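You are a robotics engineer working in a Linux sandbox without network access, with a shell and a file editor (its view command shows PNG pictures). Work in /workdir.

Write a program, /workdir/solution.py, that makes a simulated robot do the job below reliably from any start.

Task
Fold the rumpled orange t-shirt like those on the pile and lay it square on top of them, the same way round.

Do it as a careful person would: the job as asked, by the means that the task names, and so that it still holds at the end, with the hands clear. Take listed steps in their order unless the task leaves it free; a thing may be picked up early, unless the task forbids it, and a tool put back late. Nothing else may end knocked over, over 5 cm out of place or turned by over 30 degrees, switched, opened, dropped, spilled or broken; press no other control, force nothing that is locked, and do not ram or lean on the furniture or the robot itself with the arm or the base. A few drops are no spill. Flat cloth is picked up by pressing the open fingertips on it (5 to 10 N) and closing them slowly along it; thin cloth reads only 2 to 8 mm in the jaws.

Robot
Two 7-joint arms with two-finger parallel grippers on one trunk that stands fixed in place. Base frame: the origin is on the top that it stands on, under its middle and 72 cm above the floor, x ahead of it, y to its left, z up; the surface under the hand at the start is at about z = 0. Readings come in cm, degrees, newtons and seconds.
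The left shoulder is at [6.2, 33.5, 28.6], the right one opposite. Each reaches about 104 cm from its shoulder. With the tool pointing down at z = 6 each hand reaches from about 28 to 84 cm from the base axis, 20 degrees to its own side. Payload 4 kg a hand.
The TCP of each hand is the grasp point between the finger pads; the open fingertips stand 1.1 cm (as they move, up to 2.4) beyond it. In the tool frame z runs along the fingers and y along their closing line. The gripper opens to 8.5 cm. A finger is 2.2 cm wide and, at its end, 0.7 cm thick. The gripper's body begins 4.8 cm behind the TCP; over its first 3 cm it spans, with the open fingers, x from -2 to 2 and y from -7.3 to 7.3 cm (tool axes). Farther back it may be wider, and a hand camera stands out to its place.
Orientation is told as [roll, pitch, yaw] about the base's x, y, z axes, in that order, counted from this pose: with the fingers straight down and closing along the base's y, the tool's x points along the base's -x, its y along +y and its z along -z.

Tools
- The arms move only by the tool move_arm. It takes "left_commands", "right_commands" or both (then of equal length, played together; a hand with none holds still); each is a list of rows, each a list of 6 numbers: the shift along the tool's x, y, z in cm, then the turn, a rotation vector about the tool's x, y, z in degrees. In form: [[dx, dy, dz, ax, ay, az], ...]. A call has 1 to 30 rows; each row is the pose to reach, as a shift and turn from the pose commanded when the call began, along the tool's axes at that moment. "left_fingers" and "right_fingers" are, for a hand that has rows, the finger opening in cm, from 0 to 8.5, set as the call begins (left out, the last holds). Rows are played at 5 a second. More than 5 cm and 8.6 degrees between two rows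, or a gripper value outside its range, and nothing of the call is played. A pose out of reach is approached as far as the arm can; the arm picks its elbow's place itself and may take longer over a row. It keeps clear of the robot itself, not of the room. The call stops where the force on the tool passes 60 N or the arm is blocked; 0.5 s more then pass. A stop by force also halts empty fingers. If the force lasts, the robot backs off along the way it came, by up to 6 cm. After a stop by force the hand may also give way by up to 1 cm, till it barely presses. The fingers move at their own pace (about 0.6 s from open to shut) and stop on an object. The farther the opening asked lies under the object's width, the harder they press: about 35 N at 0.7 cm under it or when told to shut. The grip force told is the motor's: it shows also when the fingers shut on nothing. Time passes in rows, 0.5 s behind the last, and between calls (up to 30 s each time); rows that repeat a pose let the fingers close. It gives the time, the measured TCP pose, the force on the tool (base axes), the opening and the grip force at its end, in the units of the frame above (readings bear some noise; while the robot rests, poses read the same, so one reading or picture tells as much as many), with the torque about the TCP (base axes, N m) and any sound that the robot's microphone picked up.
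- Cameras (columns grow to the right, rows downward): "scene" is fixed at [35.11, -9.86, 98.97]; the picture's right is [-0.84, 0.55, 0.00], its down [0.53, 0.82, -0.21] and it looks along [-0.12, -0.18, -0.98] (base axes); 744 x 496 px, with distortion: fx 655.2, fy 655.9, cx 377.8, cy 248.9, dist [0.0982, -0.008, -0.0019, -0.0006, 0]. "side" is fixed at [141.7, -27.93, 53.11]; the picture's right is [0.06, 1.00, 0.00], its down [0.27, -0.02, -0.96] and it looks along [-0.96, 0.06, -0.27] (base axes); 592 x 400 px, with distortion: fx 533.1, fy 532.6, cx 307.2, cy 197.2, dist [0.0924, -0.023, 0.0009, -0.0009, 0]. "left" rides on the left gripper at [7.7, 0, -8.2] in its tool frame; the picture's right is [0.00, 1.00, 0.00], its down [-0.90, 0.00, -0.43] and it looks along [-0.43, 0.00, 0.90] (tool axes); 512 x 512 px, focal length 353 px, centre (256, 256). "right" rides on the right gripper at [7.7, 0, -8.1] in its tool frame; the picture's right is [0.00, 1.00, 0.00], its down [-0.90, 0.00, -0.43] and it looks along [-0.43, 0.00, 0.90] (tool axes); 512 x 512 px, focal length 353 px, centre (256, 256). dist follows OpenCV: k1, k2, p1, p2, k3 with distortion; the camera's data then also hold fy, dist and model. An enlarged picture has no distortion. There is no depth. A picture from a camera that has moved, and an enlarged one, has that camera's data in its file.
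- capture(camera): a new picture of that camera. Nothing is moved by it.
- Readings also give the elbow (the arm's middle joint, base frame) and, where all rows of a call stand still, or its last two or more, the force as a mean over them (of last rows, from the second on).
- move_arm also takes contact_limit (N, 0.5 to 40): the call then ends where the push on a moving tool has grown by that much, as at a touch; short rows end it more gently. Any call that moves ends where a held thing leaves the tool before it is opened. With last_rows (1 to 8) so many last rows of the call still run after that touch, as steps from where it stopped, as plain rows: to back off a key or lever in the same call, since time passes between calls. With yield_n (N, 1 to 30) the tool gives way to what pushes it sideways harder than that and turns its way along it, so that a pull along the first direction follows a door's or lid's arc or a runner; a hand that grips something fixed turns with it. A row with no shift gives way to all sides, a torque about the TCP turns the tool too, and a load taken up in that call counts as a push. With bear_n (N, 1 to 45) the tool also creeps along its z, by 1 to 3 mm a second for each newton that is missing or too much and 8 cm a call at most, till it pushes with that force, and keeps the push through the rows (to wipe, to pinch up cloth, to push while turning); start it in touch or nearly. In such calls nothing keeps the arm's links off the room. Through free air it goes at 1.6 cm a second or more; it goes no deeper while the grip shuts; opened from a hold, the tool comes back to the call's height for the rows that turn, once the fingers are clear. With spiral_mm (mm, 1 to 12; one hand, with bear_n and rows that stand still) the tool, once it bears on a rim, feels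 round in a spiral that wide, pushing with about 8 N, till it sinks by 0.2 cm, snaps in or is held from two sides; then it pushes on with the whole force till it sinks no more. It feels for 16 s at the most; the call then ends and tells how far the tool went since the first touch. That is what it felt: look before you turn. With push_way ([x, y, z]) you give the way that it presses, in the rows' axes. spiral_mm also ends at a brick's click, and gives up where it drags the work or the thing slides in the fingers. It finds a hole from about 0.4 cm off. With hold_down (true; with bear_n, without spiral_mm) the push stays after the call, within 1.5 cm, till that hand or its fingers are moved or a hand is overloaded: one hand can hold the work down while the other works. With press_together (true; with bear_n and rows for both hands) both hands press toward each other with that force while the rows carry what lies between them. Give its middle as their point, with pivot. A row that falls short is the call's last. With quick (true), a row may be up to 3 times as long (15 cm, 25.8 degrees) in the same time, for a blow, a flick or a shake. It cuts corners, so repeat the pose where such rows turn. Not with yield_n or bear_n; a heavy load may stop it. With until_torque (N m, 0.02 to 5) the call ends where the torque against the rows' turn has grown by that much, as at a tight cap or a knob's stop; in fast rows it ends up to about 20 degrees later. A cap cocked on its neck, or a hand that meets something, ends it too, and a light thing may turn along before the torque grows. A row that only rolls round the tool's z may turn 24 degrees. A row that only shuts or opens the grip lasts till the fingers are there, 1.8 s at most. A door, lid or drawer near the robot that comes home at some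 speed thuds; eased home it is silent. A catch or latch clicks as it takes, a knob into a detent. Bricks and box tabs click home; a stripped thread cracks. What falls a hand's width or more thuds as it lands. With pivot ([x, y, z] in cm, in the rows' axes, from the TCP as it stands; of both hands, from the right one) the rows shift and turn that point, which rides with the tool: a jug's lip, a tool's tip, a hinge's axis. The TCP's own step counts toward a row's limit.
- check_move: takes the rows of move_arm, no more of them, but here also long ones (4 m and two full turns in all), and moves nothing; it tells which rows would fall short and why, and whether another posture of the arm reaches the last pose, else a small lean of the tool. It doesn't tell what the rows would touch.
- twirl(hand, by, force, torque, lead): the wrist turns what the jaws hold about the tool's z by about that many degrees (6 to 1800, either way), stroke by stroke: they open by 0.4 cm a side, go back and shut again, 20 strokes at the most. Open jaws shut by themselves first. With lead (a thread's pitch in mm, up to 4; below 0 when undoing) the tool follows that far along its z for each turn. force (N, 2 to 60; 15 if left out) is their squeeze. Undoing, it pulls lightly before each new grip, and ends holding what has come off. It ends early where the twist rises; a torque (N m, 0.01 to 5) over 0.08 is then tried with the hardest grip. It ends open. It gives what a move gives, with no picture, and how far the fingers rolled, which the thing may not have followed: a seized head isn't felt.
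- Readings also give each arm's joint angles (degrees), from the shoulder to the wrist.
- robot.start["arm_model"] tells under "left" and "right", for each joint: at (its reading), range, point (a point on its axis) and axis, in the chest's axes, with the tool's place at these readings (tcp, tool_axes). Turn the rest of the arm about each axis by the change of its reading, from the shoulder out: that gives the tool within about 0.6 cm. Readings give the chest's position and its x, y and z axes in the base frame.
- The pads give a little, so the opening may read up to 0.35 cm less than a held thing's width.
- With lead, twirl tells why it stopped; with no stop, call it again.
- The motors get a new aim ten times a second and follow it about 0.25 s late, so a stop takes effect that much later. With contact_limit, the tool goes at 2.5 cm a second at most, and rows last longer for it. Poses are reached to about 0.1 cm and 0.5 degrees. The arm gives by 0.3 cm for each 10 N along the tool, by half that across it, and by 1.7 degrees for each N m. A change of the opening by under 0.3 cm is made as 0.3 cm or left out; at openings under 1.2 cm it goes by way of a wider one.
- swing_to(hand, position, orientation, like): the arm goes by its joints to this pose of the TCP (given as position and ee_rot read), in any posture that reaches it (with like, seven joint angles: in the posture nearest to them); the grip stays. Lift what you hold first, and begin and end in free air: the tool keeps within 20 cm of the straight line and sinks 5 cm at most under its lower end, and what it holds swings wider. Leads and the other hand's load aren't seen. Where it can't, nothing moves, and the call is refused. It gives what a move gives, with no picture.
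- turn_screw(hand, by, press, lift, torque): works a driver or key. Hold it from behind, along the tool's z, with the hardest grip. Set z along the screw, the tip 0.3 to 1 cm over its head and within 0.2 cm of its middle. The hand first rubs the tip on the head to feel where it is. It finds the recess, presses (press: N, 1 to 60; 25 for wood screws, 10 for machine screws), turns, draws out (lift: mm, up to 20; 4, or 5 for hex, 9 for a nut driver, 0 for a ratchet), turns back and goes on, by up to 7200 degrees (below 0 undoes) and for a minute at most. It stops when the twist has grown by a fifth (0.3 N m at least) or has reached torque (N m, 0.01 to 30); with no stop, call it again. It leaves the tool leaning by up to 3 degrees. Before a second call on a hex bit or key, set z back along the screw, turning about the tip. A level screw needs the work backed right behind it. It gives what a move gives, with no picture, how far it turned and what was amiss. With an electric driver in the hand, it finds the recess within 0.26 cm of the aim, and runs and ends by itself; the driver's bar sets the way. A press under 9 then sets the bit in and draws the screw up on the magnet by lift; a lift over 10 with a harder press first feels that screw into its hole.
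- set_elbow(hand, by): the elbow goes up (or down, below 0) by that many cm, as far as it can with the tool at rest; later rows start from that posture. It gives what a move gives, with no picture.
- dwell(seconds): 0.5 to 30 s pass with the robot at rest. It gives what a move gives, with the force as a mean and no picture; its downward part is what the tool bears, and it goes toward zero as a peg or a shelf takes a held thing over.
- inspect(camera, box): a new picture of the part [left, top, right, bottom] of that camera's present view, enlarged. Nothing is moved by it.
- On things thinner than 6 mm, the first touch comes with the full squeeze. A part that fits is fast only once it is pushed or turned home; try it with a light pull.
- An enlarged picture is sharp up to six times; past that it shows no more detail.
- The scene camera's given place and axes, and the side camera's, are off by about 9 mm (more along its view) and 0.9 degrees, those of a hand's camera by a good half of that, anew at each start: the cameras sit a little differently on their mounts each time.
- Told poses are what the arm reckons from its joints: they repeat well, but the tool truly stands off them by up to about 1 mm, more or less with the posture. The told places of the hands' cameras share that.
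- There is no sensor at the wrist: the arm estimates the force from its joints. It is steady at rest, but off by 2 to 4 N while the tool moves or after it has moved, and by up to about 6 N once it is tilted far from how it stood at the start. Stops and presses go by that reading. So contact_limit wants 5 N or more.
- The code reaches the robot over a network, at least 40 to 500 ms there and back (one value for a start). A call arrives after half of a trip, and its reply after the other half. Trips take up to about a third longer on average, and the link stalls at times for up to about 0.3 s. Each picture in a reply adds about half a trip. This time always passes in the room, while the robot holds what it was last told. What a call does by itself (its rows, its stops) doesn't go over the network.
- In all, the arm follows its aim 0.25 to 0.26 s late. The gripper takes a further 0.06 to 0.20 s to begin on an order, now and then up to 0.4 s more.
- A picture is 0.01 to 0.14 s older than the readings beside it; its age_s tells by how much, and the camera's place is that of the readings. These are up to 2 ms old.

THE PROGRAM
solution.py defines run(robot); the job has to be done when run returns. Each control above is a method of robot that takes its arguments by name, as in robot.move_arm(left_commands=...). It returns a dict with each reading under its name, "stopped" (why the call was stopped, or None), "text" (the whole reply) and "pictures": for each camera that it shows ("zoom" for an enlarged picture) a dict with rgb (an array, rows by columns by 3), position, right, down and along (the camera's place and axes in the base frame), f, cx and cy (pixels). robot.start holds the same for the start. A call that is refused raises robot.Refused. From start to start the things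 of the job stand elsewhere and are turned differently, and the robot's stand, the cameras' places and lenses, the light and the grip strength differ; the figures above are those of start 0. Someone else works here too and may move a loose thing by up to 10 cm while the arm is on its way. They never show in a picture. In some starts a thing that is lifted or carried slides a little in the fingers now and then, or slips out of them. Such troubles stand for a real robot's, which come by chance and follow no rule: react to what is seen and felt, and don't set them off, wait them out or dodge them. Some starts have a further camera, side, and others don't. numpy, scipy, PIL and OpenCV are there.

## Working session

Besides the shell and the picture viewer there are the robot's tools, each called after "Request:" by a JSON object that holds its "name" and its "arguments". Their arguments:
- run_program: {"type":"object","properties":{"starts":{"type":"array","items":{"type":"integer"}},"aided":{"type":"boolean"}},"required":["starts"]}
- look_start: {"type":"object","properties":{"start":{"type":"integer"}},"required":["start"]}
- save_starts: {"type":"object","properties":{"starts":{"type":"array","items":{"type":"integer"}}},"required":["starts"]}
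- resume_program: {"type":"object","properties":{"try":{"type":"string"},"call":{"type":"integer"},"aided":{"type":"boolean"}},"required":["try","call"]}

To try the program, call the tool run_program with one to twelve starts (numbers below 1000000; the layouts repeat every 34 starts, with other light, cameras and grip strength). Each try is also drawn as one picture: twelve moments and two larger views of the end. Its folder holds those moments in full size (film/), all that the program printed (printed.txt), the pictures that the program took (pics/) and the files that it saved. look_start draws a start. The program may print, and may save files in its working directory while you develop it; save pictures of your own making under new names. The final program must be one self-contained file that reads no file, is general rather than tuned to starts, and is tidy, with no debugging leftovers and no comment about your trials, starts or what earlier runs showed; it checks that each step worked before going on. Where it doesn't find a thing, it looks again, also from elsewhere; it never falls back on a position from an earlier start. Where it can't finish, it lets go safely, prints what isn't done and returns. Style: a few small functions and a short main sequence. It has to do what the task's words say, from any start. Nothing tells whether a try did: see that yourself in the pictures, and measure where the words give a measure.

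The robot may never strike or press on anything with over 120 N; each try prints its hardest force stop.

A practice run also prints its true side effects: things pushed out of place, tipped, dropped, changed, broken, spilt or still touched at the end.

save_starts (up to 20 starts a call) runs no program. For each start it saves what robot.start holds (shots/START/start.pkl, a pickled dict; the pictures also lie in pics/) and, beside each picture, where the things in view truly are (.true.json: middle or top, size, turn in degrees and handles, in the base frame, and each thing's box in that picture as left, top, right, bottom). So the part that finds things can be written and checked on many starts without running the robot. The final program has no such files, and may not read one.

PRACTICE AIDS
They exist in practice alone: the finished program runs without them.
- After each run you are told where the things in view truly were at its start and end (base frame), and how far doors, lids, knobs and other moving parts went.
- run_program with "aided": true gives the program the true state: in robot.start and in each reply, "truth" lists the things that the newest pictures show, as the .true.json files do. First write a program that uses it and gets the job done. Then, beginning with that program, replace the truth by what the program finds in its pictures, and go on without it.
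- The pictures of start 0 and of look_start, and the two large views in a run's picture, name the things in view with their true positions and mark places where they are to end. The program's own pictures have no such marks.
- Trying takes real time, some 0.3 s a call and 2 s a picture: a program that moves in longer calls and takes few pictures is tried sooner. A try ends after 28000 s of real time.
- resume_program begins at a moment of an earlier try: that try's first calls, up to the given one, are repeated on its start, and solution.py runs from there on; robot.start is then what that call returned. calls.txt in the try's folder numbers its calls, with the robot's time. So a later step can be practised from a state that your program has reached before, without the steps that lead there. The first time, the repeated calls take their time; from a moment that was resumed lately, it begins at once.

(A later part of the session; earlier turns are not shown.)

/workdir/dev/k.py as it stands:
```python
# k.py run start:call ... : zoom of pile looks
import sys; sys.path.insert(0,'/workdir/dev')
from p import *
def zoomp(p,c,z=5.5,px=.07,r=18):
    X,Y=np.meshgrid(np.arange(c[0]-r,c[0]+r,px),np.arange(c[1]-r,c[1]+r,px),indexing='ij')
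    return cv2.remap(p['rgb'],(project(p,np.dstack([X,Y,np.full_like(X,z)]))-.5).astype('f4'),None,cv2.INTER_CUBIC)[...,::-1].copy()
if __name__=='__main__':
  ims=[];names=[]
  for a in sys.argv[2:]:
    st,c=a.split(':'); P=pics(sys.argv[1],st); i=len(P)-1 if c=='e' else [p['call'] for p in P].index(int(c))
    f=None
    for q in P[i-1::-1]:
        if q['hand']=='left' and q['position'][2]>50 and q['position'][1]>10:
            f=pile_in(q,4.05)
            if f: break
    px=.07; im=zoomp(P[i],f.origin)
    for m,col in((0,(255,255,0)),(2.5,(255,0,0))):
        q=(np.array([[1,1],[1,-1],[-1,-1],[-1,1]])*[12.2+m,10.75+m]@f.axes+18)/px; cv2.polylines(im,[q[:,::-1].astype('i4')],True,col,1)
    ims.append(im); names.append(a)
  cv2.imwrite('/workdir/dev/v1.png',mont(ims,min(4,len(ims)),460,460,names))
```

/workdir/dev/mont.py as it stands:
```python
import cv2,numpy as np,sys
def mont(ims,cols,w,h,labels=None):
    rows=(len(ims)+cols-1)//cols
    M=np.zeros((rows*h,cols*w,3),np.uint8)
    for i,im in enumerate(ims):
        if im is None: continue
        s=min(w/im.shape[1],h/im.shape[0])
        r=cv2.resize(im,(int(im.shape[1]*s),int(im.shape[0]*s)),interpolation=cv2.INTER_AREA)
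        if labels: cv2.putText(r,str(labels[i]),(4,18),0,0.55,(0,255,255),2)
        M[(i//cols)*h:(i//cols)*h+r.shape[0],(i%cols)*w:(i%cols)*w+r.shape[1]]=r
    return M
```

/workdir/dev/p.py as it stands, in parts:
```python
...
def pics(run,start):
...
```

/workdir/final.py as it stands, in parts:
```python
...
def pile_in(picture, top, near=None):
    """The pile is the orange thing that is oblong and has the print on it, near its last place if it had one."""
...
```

Request:
{"name": "run_program", "arguments": {"starts": [3061,3062,3065,3069,3070,3071,3074,3077,3078,3084,3087,3088], "aided": true}}

```text
start 3061: the program ran to its end; ended at 411 s after 163 calls; force stops 0; side effects: club tee is still touched; picture: runs/033_start3061/film.png
truly, at the start (base frame, cm): orange t-shirt middle [20.8, -14.1, 3.3], its own corners (two of the hem, then the upper outer ends) [[24.6, -10.6, 3.5], [24.8, -13.1, 0.1], [19.0, -17.7, 0.1], [21.8, -2.1, 1.1]], the middle of its top edge [14.9, -11.7, 0.2], 17% lying open
truly, at the end (base frame, cm): orange t-shirt middle [33.0, -9.3, 1.6], its own corners (two of the hem, then the upper outer ends) [[45.2, 17.7, 6.3], [17.4, 14.9, 0.2], [20.8, -19.5, 0.1], [37.6, -20.4, 1.2]], the middle of its top edge [36.2, -31.7, 0.2], 74% lying open; folded orange t-shirt middle [27.0, 32.3, 3.1], turned 91.0 degrees; folded orange t-shirt middle [26.2, 31.8, 1.0], turned 89.0 degrees; orange motor arm middle [40.5, 56.6, 3.5], turned 90.0 degrees; thumb nut middle [17.5, 50.2, 1.2], turned -90.0 degrees
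Trying again: a move was refused: row 9 steps farther than a row can; nothing moved.
Trying again: too little of the shirt lies on the table.
dev stop

start 3062: the program ran to its end; ended at 414 s after 147 calls; force stops 0; side effects: club tee is still touched; picture: runs/033_start3062/film.png
truly, at the start (base frame, cm): orange t-shirt middle [28.6, -15.0, 3.3], its own corners (two of the hem, then the upper outer ends) [[30.6, -10.3, 3.5], [31.8, -12.4, 0.1], [28.4, -19.1, 0.1], [24.6, -3.7, 1.1]], the middle of its top edge [22.3, -15.3, 0.2], 17% lying open
truly, at the end (base frame, cm): orange t-shirt middle [38.9, -16.4, 2.0], its own corners (two of the hem, then the upper outer ends) [[33.9, -25.6, 0.2], [39.9, -34.1, 1.0], [31.0, -18.2, 1.3], [53.1, -0.1, 0.2]], the middle of its top edge [32.3, -11.0, 0.2], 28% lying open; blue motor arm middle [33.1, 56.6, 3.5], turned 90.0 degrees; red spacer middle [22.5, 62.2, 2.1], turned 90.0 degrees; red spacer middle [22.5, 58.2, 2.1], turned 90.0 degrees; thumb nut middle [27.5, 62.2, 1.2], turned -90.0 degrees; orange motor arm middle [38.9, 56.6, 3.5], turned 90.0 degrees; thumb nut middle [27.5, 58.2, 1.2], turned -90.0 degrees; red spacer middle [22.5, 54.2, 2.1], turned 90.0 degrees; thumb nut middle [27.5, 54.2, 1.2], turned -90.0 degrees; red spacer middle [22.5, 50.2, 2.1], turned 90.0 degrees; thumb nut middle [27.5, 50.2, 1.2], turned -90.0 degrees; blue motor arm middle [44.7, 56.6, 3.5], turned 90.0 degrees; arm parts board middle [36.8, 56.2, 1.1], turned 90.0 degrees; frame leaflet middle [6.1, 80.0, 13.3], turned 90.0 degrees; orange motor arm middle [50.5, 56.6, 3.5], turned 90.0 degrees
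Trying again: no cloth in the right hand.
dev stop

start 3065: the program ran to its end; ended at 391 s after 159 calls; force stops 0; side effects: club tee is still touched; picture: runs/033_start3065/film.png
truly, at the start (base frame, cm): orange t-shirt middle [29.7, -14.0, 3.3], its own corners (two of the hem, then the upper outer ends) [[32.2, -9.5, 3.5], [33.2, -11.8, 0.1], [29.0, -18.0, 0.1], [27.1, -2.3, 1.1]], the middle of its top edge [23.4, -13.4, 0.2], 18% lying open
truly, at the end (base frame, cm): orange t-shirt middle [44.1, -14.7, 0.8], its own corners (two of the hem, then the upper outer ends) [[51.0, 17.7, 2.7], [36.6, -8.3, 1.2], [47.2, -39.0, 1.5], [22.5, -5.0, 0.1]], the middle of its top edge [34.6, -30.8, 0.3], 56% lying open; folded orange t-shirt middle [32.0, 27.3, 3.1], turned 91.0 degrees; folded orange t-shirt middle [31.2, 26.8, 1.0], turned 89.0 degrees; arm parts board middle [31.8, 51.2, 1.1], turned 90.0 degrees; thumb nut middle [22.5, 45.2, 1.2], turned -90.0 degrees; orange motor arm middle [33.9, 51.6, 3.5], turned 90.0 degrees; thumb nut middle [22.5, 49.2, 1.2], turned -90.0 degrees
dev stop

start 3069: the program ran to its end; ended at 426 s after 160 calls; force stops 0; side effects: club tee is still touched; picture: runs/033_start3069/film.png
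truly, at the start (base frame, cm): orange t-shirt middle [29.5, -25.1, 3.3], its own corners (two of the hem, then the upper outer ends) [[31.9, -20.5, 3.5], [33.0, -22.8, 0.1], [29.0, -29.1, 0.1], [26.6, -13.4, 1.1]], the middle of its top edge [23.2, -24.7, 0.2], 17% lying open; folded orange t-shirt middle [37.0, 22.3, 3.1], turned 91.0 degrees; folded orange t-shirt middle [36.2, 21.8, 1.0], turned 89.0 degrees
truly, at the end (base frame, cm): orange t-shirt middle [36.4, -0.5, 13.8], its own corners (two of the hem, then the upper outer ends) [[35.4, 31.0, 21.6], [31.7, 8.0, 0.2], [39.4, -21.1, 14.5], [37.6, -1.3, 1.1]], the middle of its top edge [35.8, -18.0, 12.6], 16% lying open; folded orange t-shirt middle [37.4, 23.4, 3.1], turned 86.0 degrees; folded orange t-shirt middle [36.3, 22.7, 1.0], turned 86.0 degrees; thumb nut middle [27.5, 40.2, 1.2], turned -90.0 degrees; red spacer middle [22.5, 40.2, 2.1], turned 90.0 degrees; thumb nut middle [27.5, 44.2, 1.2], turned -90.0 degrees; red spacer middle [22.5, 44.2, 2.1], turned 90.0 degrees; arm parts board middle [36.8, 46.2, 1.1], turned 90.0 degrees; blue motor arm middle [33.1, 46.6, 3.5], turned 90.0 degrees; orange motor arm middle [38.9, 46.6, 3.5], turned 90.0 degrees; thumb nut middle [27.5, 48.2, 1.2], turned -90.0 degrees; blue motor arm middle [44.7, 46.6, 3.5], turned 90.0 degrees; orange motor arm middle [50.5, 46.6, 3.5], turned 90.0 degrees
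Trying again: no cloth in the left hand.
Trying again: no end of the shirt trails clear of the hand.
dev stop

start 3070: the program ran to its end; ended at 393 s after 153 calls; force stops 0; side effects: club tee is still touched; picture: runs/033_start3070/film.png
truly, at the start (base frame, cm): orange t-shirt middle [30.7, -16.3, 3.3], its own corners (two of the hem, then the upper outer ends) [[31.8, -11.3, 3.5], [33.4, -13.1, 0.1], [31.3, -20.3, 0.1], [24.7, -5.9, 1.1]], the middle of its top edge [24.5, -17.7, 0.2], 17% lying open
truly, at the end (base frame, cm): orange t-shirt middle [34.4, 5.2, 13.6], its own corners (two of the hem, then the upper outer ends) [[35.1, 34.3, 22.4], [33.3, 10.4, 3.4], [31.7, -24.9, 23.1], [35.8, 9.4, 0.1]], the middle of its top edge [33.7, -8.1, 1.0], 20% lying open; folded orange t-shirt middle [37.0, 27.3, 3.1], turned 91.0 degrees; folded orange t-shirt middle [36.2, 26.8, 1.0], turned 89.0 degrees; thumb nut middle [27.5, 45.2, 1.2], turned -90.0 degrees; red spacer middle [22.5, 45.2, 2.1], turned 90.0 degrees; thumb nut middle [27.5, 49.2, 1.2], turned -90.0 degrees; arm parts board middle [36.8, 51.2, 1.1], turned 90.0 degrees; red spacer middle [22.5, 49.2, 2.1], turned 90.0 degrees; blue motor arm middle [33.1, 51.6, 3.5], turned 90.0 degrees; orange motor arm middle [38.9, 51.6, 3.5], turned 90.0 degrees; thumb nut middle [27.5, 53.2, 1.2], turned -90.0 degrees; blue motor arm middle [44.7, 51.6, 3.5], turned 90.0 degrees; red spacer middle [22.5, 53.2, 2.1], turned 90.0 degrees; thumb nut middle [27.5, 57.2, 1.2], turned -90.0 degrees
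dev stop

start 3071: the program ran to its end; ended at 410 s after 162 calls; force stops 0; side effects: none; picture: runs/033_start3071/film.png
truly, at the start (base frame, cm): orange t-shirt middle [23.9, -21.0, 3.3], its own corners (two of the hem, then the upper outer ends) [[25.9, -16.3, 3.5], [27.2, -18.5, 0.1], [23.7, -25.1, 0.1], [20.1, -9.7, 1.1]], the middle of its top edge [17.6, -21.2, 0.2], 17% lying open; folded orange t-shirt middle [32.0, 27.3, 3.1], turned 91.0 degrees
truly, at the end (base frame, cm): orange t-shirt middle [32.4, 27.7, 5.5], its own corners (two of the hem, then the upper outer ends) [[21.5, 21.0, 4.9], [22.4, 32.7, 5.4], [25.8, 25.6, 4.7], [26.6, 30.2, 6.8]], the middle of its top edge [20.3, 28.7, 4.3], 28% lying open; folded orange t-shirt middle [32.0, 27.3, 3.1], turned 91.0 degrees
The shirt lies folded on the pile.

start 3074: the program ran to its end; ended at 404 s after 157 calls; force stops 0; side effects: none; picture: runs/033_start3074/film.png
truly, at the start (base frame, cm): orange t-shirt middle [32.8, -14.6, 3.3], its own corners (two of the hem, then the upper outer ends) [[36.8, -11.4, 3.5], [36.9, -13.9, 0.1], [30.6, -18.0, 0.1], [34.9, -2.8, 1.1]], the middle of its top edge [27.2, -11.7, 0.2], 18% lying open
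truly, at the end (base frame, cm): orange t-shirt middle [44.2, -8.9, 0.5], its own corners (two of the hem, then the upper outer ends) [[55.0, 17.1, 0.7], [29.0, 15.4, 0.2], [29.7, -20.1, 0.2], [48.0, -19.9, 0.6]], the middle of its top edge [46.1, -30.6, 0.2], 80% lying open; folded orange t-shirt middle [37.0, 32.3, 3.1], turned 91.0 degrees; folded orange t-shirt middle [36.2, 31.8, 1.0], turned 89.0 degrees
dev stop

start 3077: the program ran to its end; ended at 267 s after 110 calls; force stops 0; side effects: none; picture: runs/033_start3077/film.png
truly, at the start (base frame, cm): orange t-shirt middle [32.3, -20.2, 3.3], its own corners (two of the hem, then the upper outer ends) [[34.8, -15.7, 3.5], [35.8, -18.0, 0.1], [31.6, -24.2, 0.1], [29.7, -8.5, 1.1]], the middle of its top edge [26.0, -19.7, 0.2], 17% lying open; folded orange t-shirt middle [37.0, 22.3, 3.1], turned 91.0 degrees
truly, at the end (base frame, cm): orange t-shirt middle [36.9, 21.7, 5.6], its own corners (two of the hem, then the upper outer ends) [[30.6, 13.4, 6.7], [28.3, 29.5, 4.3], [31.3, 20.1, 4.7], [30.4, 18.6, 4.8]], the middle of its top edge [24.7, 22.9, 3.5], 29% lying open; folded orange t-shirt middle [37.0, 22.3, 3.1], turned 91.0 degrees; wiring chart middle [5.1, -80.0, 13.3], turned 90.0 degrees
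The shirt lies folded on the pile.

start 3078: the program ran to its end; ended at 420 s after 148 calls; force stops 0; side effects: club tee is still touched; picture: runs/033_start3078/film.png
truly, at the start (base frame, cm): orange t-shirt middle [30.1, -27.4, 3.3], its own corners (two of the hem, then the upper outer ends) [[33.5, -23.5, 3.5], [34.0, -25.9, 0.1], [28.7, -31.2, 0.1], [29.9, -15.4, 1.1]], the middle of its top edge [24.1, -25.6, 0.2], 18% lying open; folded orange t-shirt middle [37.0, 22.3, 3.1], turned 91.0 degrees; folded orange t-shirt middle [36.2, 21.8, 1.0], turned 89.0 degrees
truly, at the end (base frame, cm): orange t-shirt middle [41.4, -18.3, 0.7], its own corners (two of the hem, then the upper outer ends) [[43.8, 7.5, 0.2], [36.6, 6.3, 0.1], [47.7, -32.1, 0.2], [36.1, -31.0, 0.5]], the middle of its top edge [41.2, -39.9, 0.2], 49% lying open; folded orange t-shirt middle [36.2, 21.8, 1.0], turned 89.0 degrees; folded orange t-shirt middle [37.0, 22.3, 3.1], turned 91.0 degrees; arm parts board middle [36.8, 46.2, 1.1], turned 90.0 degrees
dev stop

start 3084: the program ran to its end; ended at 309 s after 110 calls; force stops 0; side effects: none; picture: runs/033_start3084/film.png
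truly, at the start (base frame, cm): orange t-shirt middle [32.6, -7.2, 3.3], its own corners (two of the hem, then the upper outer ends) [[35.8, -3.1, 3.5], [36.4, -5.5, 0.1], [31.3, -11.0, 0.1], [31.8, 4.8, 1.1]], the middle of its top edge [26.4, -5.6, 0.2], 18% lying open
truly, at the end (base frame, cm): orange t-shirt middle [36.8, 32.3, 5.5], its own corners (two of the hem, then the upper outer ends) [[26.4, 28.7, 4.7], [26.2, 39.7, 4.7], [32.3, 30.3, 5.2], [31.1, 34.9, 6.7]], the middle of its top edge [25.0, 32.1, 3.9], 28% lying open; wiring chart middle [5.1, -70.0, 13.3], turned 90.0 degrees; folded orange t-shirt middle [37.0, 32.3, 3.1], turned 91.0 degrees
The shirt lies folded on the pile.

start 3087: the program ran to its end; ended at 408 s after 143 calls; force stops 0; side effects: club tee is still touched; picture: runs/033_start3087/film.png
truly, at the start (base frame, cm): orange t-shirt middle [37.1, -19.3, 3.3], its own corners (two of the hem, then the upper outer ends) [[40.2, -15.2, 3.5], [40.9, -17.6, 0.1], [35.9, -23.1, 0.1], [36.1, -7.3, 1.1]], the middle of its top edge [30.9, -17.8, 0.2], 17% lying open; folded orange t-shirt middle [37.0, 22.3, 3.1], turned 91.0 degrees; folded orange t-shirt middle [36.2, 21.8, 1.0], turned 89.0 degrees
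truly, at the end (base frame, cm): orange t-shirt middle [42.8, -18.3, 0.2], its own corners (two of the hem, then the upper outer ends) [[56.6, 7.6, 1.2], [34.0, 6.4, 0.1], [45.6, -32.3, 0.1], [60.5, -30.2, -6.7]], the middle of its top edge [38.8, -39.7, 0.2], 71% lying open; folded orange t-shirt middle [36.2, 21.8, 1.0], turned 89.0 degrees; folded orange t-shirt middle [37.0, 22.3, 3.1], turned 91.0 degrees; arm parts board middle [36.8, 46.2, 1.1], turned 90.0 degrees
dev stop

start 3088: the program ran to its end; ended at 392 s after 159 calls; force stops 0; side effects: club tee is still touched; picture: runs/033_start3088/film.png
truly, at the start (base frame, cm): orange t-shirt middle [27.2, -22.8, 3.3], its own corners (two of the hem, then the upper outer ends) [[29.3, -18.0, 3.5], [30.5, -20.2, 0.1], [26.9, -26.8, 0.1], [23.5, -11.3, 1.1]], the middle of its top edge [20.9, -22.8, 0.2], 17% lying open; folded orange t-shirt middle [32.0, 17.3, 3.1], turned 91.0 degrees; folded orange t-shirt middle [31.2, 16.8, 1.0], turned 89.0 degrees
truly, at the end (base frame, cm): orange t-shirt middle [33.2, -37.9, 10.5], its own corners (two of the hem, then the upper outer ends) [[36.4, -28.5, 1.1], [37.1, -47.8, 16.5], [40.2, -44.1, 0.1], [28.6, -16.5, 22.0]], the middle of its top edge [33.9, -28.4, 0.2], 25% lying open; folded orange t-shirt middle [32.0, 17.3, 3.1], turned 91.0 degrees; folded orange t-shirt middle [31.2, 16.8, 1.0], turned 89.0 degrees
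Trying again: no end of the shirt trails clear of the hand.
Trying again: too little of the shirt lies on the table.
dev stop
```

```bash
cd /workdir && cp final.py solution.py && cp final.py dev/final_033.py; grep -n -B22 -A10 -m1 "TROUBLE" runs/033_start3061/log.txt | cut -c1-190; echo; grep -h "Traceback" runs/033_start*/log.txt; grep -n "STEP\|TROUBLE\|RESULT lies\|^PILE" runs/033_start3069/log.txt | cut -c1-110
cat > dev/t14.py <<'E'
import sys; sys.path.insert(0,'/workdir/dev')
from p import *
from k import zoomp
ims=[];names=[]
for st in (3071,3077,3084):
    P=pics(33,st); f=pile_in(P[0],4.05) or pile_in(P[1],4.05); f=pile_in(P[2],4.05) or f
    im=zoomp(P[-1],f.origin)
    for m,col in((0,(255,255,0)),(2.5,(255,0,0))):
        q=(np.array([[1,1],[1,-1],[-1,-1],[-1,1]])*[12.2+m,10.75+m]@f.axes+18)/.07; cv2.polylines(im,[q[:,::-1].astype('i4')],True,col,1)
    ims.append(im); names.append(str(st))
cv2.imwrite('dev/v1.png',mont(ims,3,460,460,names))
E
python3 dev/t14.py
```

```text
134-    86 l [ 27.6 -12.5   3. ] F [1.1, 0.4, 9.8] w 4.06 n 9 t213 r45 [ 43  51 -35  93  39  47 -19] 
135-    87 l [ 27.7 -12.5   3.3] F [2.9, 2.4, 8.8] w 0.59 n 3 t215 r43 [ 43  51 -36  93  38  47 -19] 
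136-    88 l [ 27.5 -12.6   4. ] F [1.3, 0.7, 1.4] w 0.59 n 1 t216 r31 [ 43  51 -36  92  38  49 -18] 
137-PINCH {'left': ([27.5, -12.5], -77, 0.59)} span 26.9
138-    89 l [ 26.9 -10.2  24. ] F [1.4, 0.4, -0.9] w 0.59 n 7 t219 r35 [ 36  34 -47  83  25  73  -9] 
139-    89 r [ 33.8 -36.   24. ] F [-1.5, -1.4, -0.9] w 0.35 n 7 t219 r35 [-119   -7 -103  117   -8   61  110] 
140-TENSION -0.5 span 26.6 0.59 0.35
141-    90 l [26.5 -9.1 24. ] F [1.5, -0.3, -1.1] w 0.59 n 3 t221 r31 [ 34  32 -47  85  24  72  -9] 
142-    90 r [ 34.2 -37.1  24. ] F [-1.3, -0.3, -0.3] w 0.35 n 3 t221 r31 [-123   -9 -103  116  -10   61  114] 
143-TENSION 0.4 span 29.1 0.59 0.35
144-    91 l [26.2 -7.9 24.1] F [1.3, -2.1, -0.9] w 0.59 n 3 t222 r17 [ 33  31 -48  88  24  71  -9] 
145-    91 r [ 34.5 -38.3  23.9] F [-2.8, 1.8, -1.3] w 0.35 n 3 t222 r17 [-127  -10 -104  116  -11   61  119] 
146-TENSION 2.4 span 31.5 0.59 0.35
147-    92 l [26.  -7.3 24. ] F [1.4, -3.9, 0.7] w 0.55 n 3 t223 r18 [ 32  30 -48  89  23  70  -8] 
148-    92 r [ 34.7 -38.8  24.1] F [-3.7, 4.3, -1.0] w 0.35 n 3 t223 r18 [-129  -10 -104  115  -12   62  120] 
149-TENSION 4.6 span 32.7 0.55 0.35
150-    93 l [45.7 19.8  4.2] F [0.9, -3.7, 0.7] w 0.59 n 26 t230 r126 [ -1  41 -29 110  33  36  42] 
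151-    93 r [ 45.6 -12.6   4.1] F [-1.2, 1.5, 1.1] w 0.35 n 26 t230 r126 [-135  -42 -149  105  -32   40   80] 
152-    94 r [ 45.5 -12.8   3.9] F [-1.5, -1.5, 0.3] w 5.03 n 3 t231 r32 [-135  -42 -149  106  -33   39   80] 
153-    95 r [ 45.6 -12.8  15.9] F [-1.6, -2.0, -1.2] w 5.03 n 3 t232 r26 [-130  -31 -141   99  -23   56   72] 
154-    96 r [32.2  0.8 47.4] F [-1.7, -1.9, 0.0] w 8.5 n 10 t235 r50 [ -90    1 -138   82   -2   73    7] 
155-LOOK v14 call 97 right [34.1  3.5] 58 ([[27.2, 2.8, 0.7], [44.0, 0.5, 3.9], [40.8, 20.5, 3.7], [48.0, -13.0, 0.1]], [38.9, 3.5, 1.1], 0.26, 5.5) ([27.0, 32.3, 3.1], 91.0)
156:TROUBLE spread too little of the shirt lies on the table
157-STEP put_down call 97
158-    98 r [32.2  0.7 47.4] F [-1.5, -1.8, -0.1] w 5.03 n 3 t237 r31 [ -90    1 -138   82   -2   73    7] 
159-    99 r [32.2  0.8 59.3] F [0.6, -0.7, -0.3] w 5.03 n 3 t238 r21 [-102   -5 -141   52  -10   97   11] 
160-    100 r [ 29.9 -63.9  42.1] F [-2.6, -0.4, -0.1] w 5.03 n 15 t243 r68 [-98  25 -77  72  25 100 -24] 
161-STEP lay_down call 100
162-    101 l [ 32.9 -31.8  60. ] F [2.4, 2.7, 0.4] w 0.55 n 25 t248 r84 [ 52  30 -42  36  32  70  11] 
163-    102 l [33.  13.1  7. ] F [1.3, -0.9, 1.2] w 0.55 n 16 t252 r59 [ 12  31 -31 124  31  31  22] 
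164-    103 l [33. 13.  7.] F [-0.4, -0.7, 1.3] w 4.99 n 3 t254 r23 [ 13  31 -31 124  31  31  22] 
165-    104 l [33. 13. 19.] F [0.3, 1.0, 1.0] w 4.99 n 3 t255 r13 [  1  17 -44 115  15  53  37] 
166-    105 l [42.1 25.1 40. ] F [1.8, -0.4, -0.5] w 4.99 n 12 t258 r6 [ -8   9 -25  80   3  91 -16] 

24:PILE [36.6 22.3] 180.0 [22.8 21. ] top 3.68 edge 57.7 lens [3.2 1.3 1. ]
29:STEP spread call 19
70:STEP free_corner call 44
77:STEP lay_flat call 48
101:PILE [36.6 22.2] 180.0 [22.8 20.8] top 3.68 edge 57.7 lens [3.2 1.3 1. ]
106:STEP spread call 60
151:TROUBLE spread no cloth in the left hand
152:STEP put_down call 83
156:STEP lay_down call 86
164:PILE [36.6 22.2] 180.0 [22.8 20.8] top 3.68 edge 57.7 lens [3.2 1.3 1. ]
169:STEP spread call 94
180:TROUBLE spread no end of the shirt trails clear of the hand
181:STEP put_down call 103
185:STEP lay_down call 106
197:PILE [37.  23.1] 175.5 [23.  21.6] top 3.68 edge 57.7 lens [3.2 1.3 1. ]
202:STEP spread call 117
245:STEP free_corner call 142
```

View /workdir/dev/v1.png

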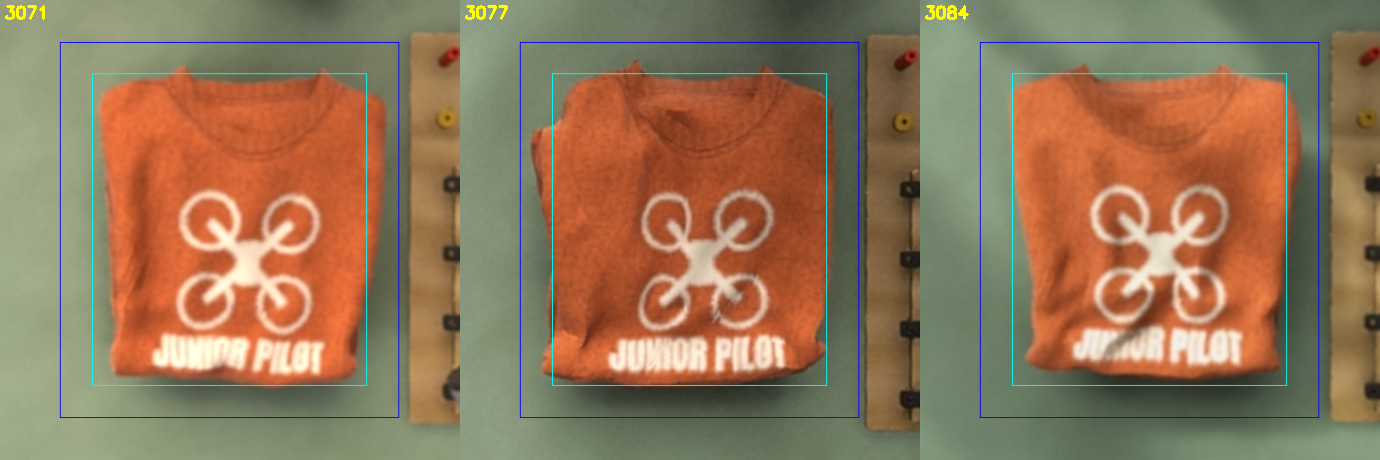

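```bash
cd /workdir && sed -n '20,44p' runs/033_start3061/log.txt | cut -c1-130; echo; cmp final.py solution.py && python3 -m py_compile solution.py && echo compiled; grep -n "open(\|pickle\|truth\|import " solution.py; sed -n '722,793p' solution.py
```

```text
    15 l [33.8  9.8 47.3] F [0.9, 1.8, 0.1] w 8.5 n 10 t42 r4 [-14 -13 -34  90 -19  77  26] 
    15 r [ 30. -64.  42.] F [-2.3, -1.0, -0.3] w 8.5 n 10 t42 r4 [-30  11  28  74  -5  95   6] 
LOOK v05 call 16 left [36.   7.3] 58 ([[24.6, -10.6, 3.5], [24.8, -13.1, 0.1], [19.0, -17.7, 0.1], [21.8, -2.1, 1.1]], [14.9, -11.
STEP put_down call 16
    17 l [33.8  9.9 47.3] F [0.9, 1.7, 0.2] w 5.03 n 3 t44 r2 [-14 -13 -34  90 -19  77  26] 
    17 r [ 30. -64.  42.] F [-2.3, -1.0, -0.2] w 4.99 n 3 t44 r2 [-30  11  28  74  -5  95   6] 
    18 l [33.8  9.9 59.3] F [-0.2, 2.8, 1.2] w 5.03 n 3 t45 r3 [-13  -5 -39  62 -12  97  15] 
    18 r [ 30. -64.  54.] F [-0.8, -0.8, -1.2] w 4.99 n 3 t45 r3 [-30   8  29  55  -5 108   5] 
    19 l [25.9 35.7 47.4] F [2.2, 3.3, 1.7] w 8.5 n 8 t48 r4 [ 29 -28  38  96  -7  95  89] 
    19 r [ 30.  -64.   41.9] F [-0.7, -0.7, 0.0] w 8.5 n 8 t48 r4 [-30  11  28  74  -5  95   6] 
LOOK v06 call 20 left [26.3 32.3] 58 ([[24.6, -10.6, 3.5], [24.8, -13.1, 0.1], [19.0, -17.7, 0.1], [21.8, -2.1, 1.1]], [14.9, -11.
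PILE [26.5 32.2] 180.0 [23.  20.8] top 4.77 edge 48.1 lens [ 1.7  1.  -0.3]
    21 l [33.   0.3 47.3] F [0.0, 2.0, 0.7] w 8.5 n 10 t51 r4 [ 21  -2 -26  83  -1  73   2] 
    21 r [ 30. -64.  42.] F [-1.1, -1.0, 0.1] w 8.5 n 10 t51 r4 [-30  11  28  74  -5  95   6] 
LOOK v07 call 22 left [35.1 -2.3] 58 ([[24.6, -10.6, 3.5], [24.8, -13.1, 0.1], [19.0, -17.7, 0.1], [21.8, -2.1, 1.1]], [14.9, -11.
    23 l [ 27.3 -11.   47.2] F [1.9, 1.2, 1.9] w 8.5 n 5 t53 r3 [ 31   9 -34  73   0  74  13] 
    23 r [ 30. -64.  42.] F [-1.2, -0.8, 0.0] w 8.5 n 5 t53 r3 [-30  11  28  74  -5  95   5] 
LOOK v08 call 24 left [ 28.  -14.3] 58 ([[24.6, -10.6, 3.5], [24.8, -13.1, 0.1], [19.0, -17.7, 0.1], [21.8, -2.1, 1.1]], [14.9, -1
SPREAD {'origin': [19.0, -1.4], 'angle': -90.0, 'flat': 0.0, 'smooth': 0.0}
STEP spread call 24
    25 l [30.2 62.1 41.8] F [0.0, 0.6, 0.5] w 8.5 n 17 t57 r6 [-26   9  30  76  -4  95   5] 
    26 r [19.2 -3.7  3.7] F [-1.6, -2.3, -0.3] w 4.06 n 23 t63 r17 [ 49  34 -21 128  31  22   4] 
    27 r [19.5 -3.6  2.4] F [-0.4, -3.4, 9.8] w 4.17 n 9 t65 r40 [ 51  35 -18 129  33  19   2] 
    28 r [19.5 -3.5  2.7] F [0.4, -1.9, 10.1] w 0.43 n 3 t67 r29 [ 51  35 -18 129  33  19   2] 
    29 r [19.3 -3.7  3.5] F [-1.5, -1.9, 0.8] w 0.39 n 1 t68 r16 [ 50  34 -20 129  32  21   3] 

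compiled
7:from collections import namedtuple
9:import cv2
10:import numpy as np
11:from numpy.linalg import norm
12:from scipy.optimize import least_squares
13:from scipy.spatial.transform import Rotation


def check_pile(arms, bench):
    """Gives the outcome if the shirt is to stay on the pile; otherwise lays it back on the table."""
    if lies_square(arms, bench):
        return "The shirt lies folded on the pile."
    if is_late(arms):
        return "Not done: the shirt does not lie square on the pile, and no time is left to fold it anew."
    bench.stacked = False
    arms.pinch({"left": (bench.pile.origin, 0)}, opening=5, level=bench.pile.top + 1)
    return lay_down(arms, bench, "left")


def next_step(arms, bench):
    """Look at the shirt and take the step that it is ready for. Gives the outcome once there is one."""
    bench.find_pile()
    plan, outline = bench.find_shirt()
    if outline is None:
        return check_pile(arms, bench) if bench.stacked else "Not done: the shirt is nowhere in view."
    shirt, bench.stacked = Spread(plan, outline), False
    if shirt.flat and not shirt.smooth and bench.turns < 3:
        bench.turns += 1
        return turn_over(arms, bench, shirt)
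    bench.turns = 0
    if not shirt.smooth or shirt.twisted:
        return spread(arms, bench, outline)
    if not shirt.tucked:
        return tuck_near_side(arms, bench, shirt)
    if shirt.width > bench.strip_width + 2:
        return tuck_far_side(arms, bench, shirt)
    if is_late(arms) or shirt.width > bench.strip_width - 1.3 and shirt.centred():
        halve_onto_pile(arms, bench, shirt)
        return check_pile(arms, bench)
    return spread(arms, bench, outline)


def put_down(arms, bench):
    """Lay what is still held in the middle of the free stretch, and clear the hands."""
    try:
        if any(arms.pose[hand][2] > 8 or arms.pose[hand][0] > bench.edge - 6 for hand in arms.holding):
            hand = max(arms.holding)
            arms.let_go([OTHER[hand]], opening=5)
            arms.move({OTHER[hand]: [PARKED[OTHER[hand]]]})
            lay_down(arms, bench, hand)
        else:
            arms.let_go(SIDE, opening=5)
    except Trouble:
        arms.holding.clear()
        arms.read(arms.robot.move_arm(left_commands=[[0, 0, -2, 0, 0, 0]] * 4, left_fingers=5,
                                      right_commands=[[0, 0, -2, 0, 0, 0]] * 4, right_fingers=5))
        arms.home()


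def run(robot):
    arms = Arms(robot)
    arms.home()
    try:
        bench = Bench(arms)
    except Trouble as trouble:
        print(f"Not done: {trouble}.")
        return
    while arms.reply["clock"] < TIME_LIMIT:
        try:
            outcome = next_step(arms, bench)
            if outcome:
                print(outcome)
                return
        except Trouble as trouble:
            print(f"Trying again: {trouble}.")
            put_down(arms, bench)
    print("Not done: the shirt does not lie neatly folded on the pile.")
```

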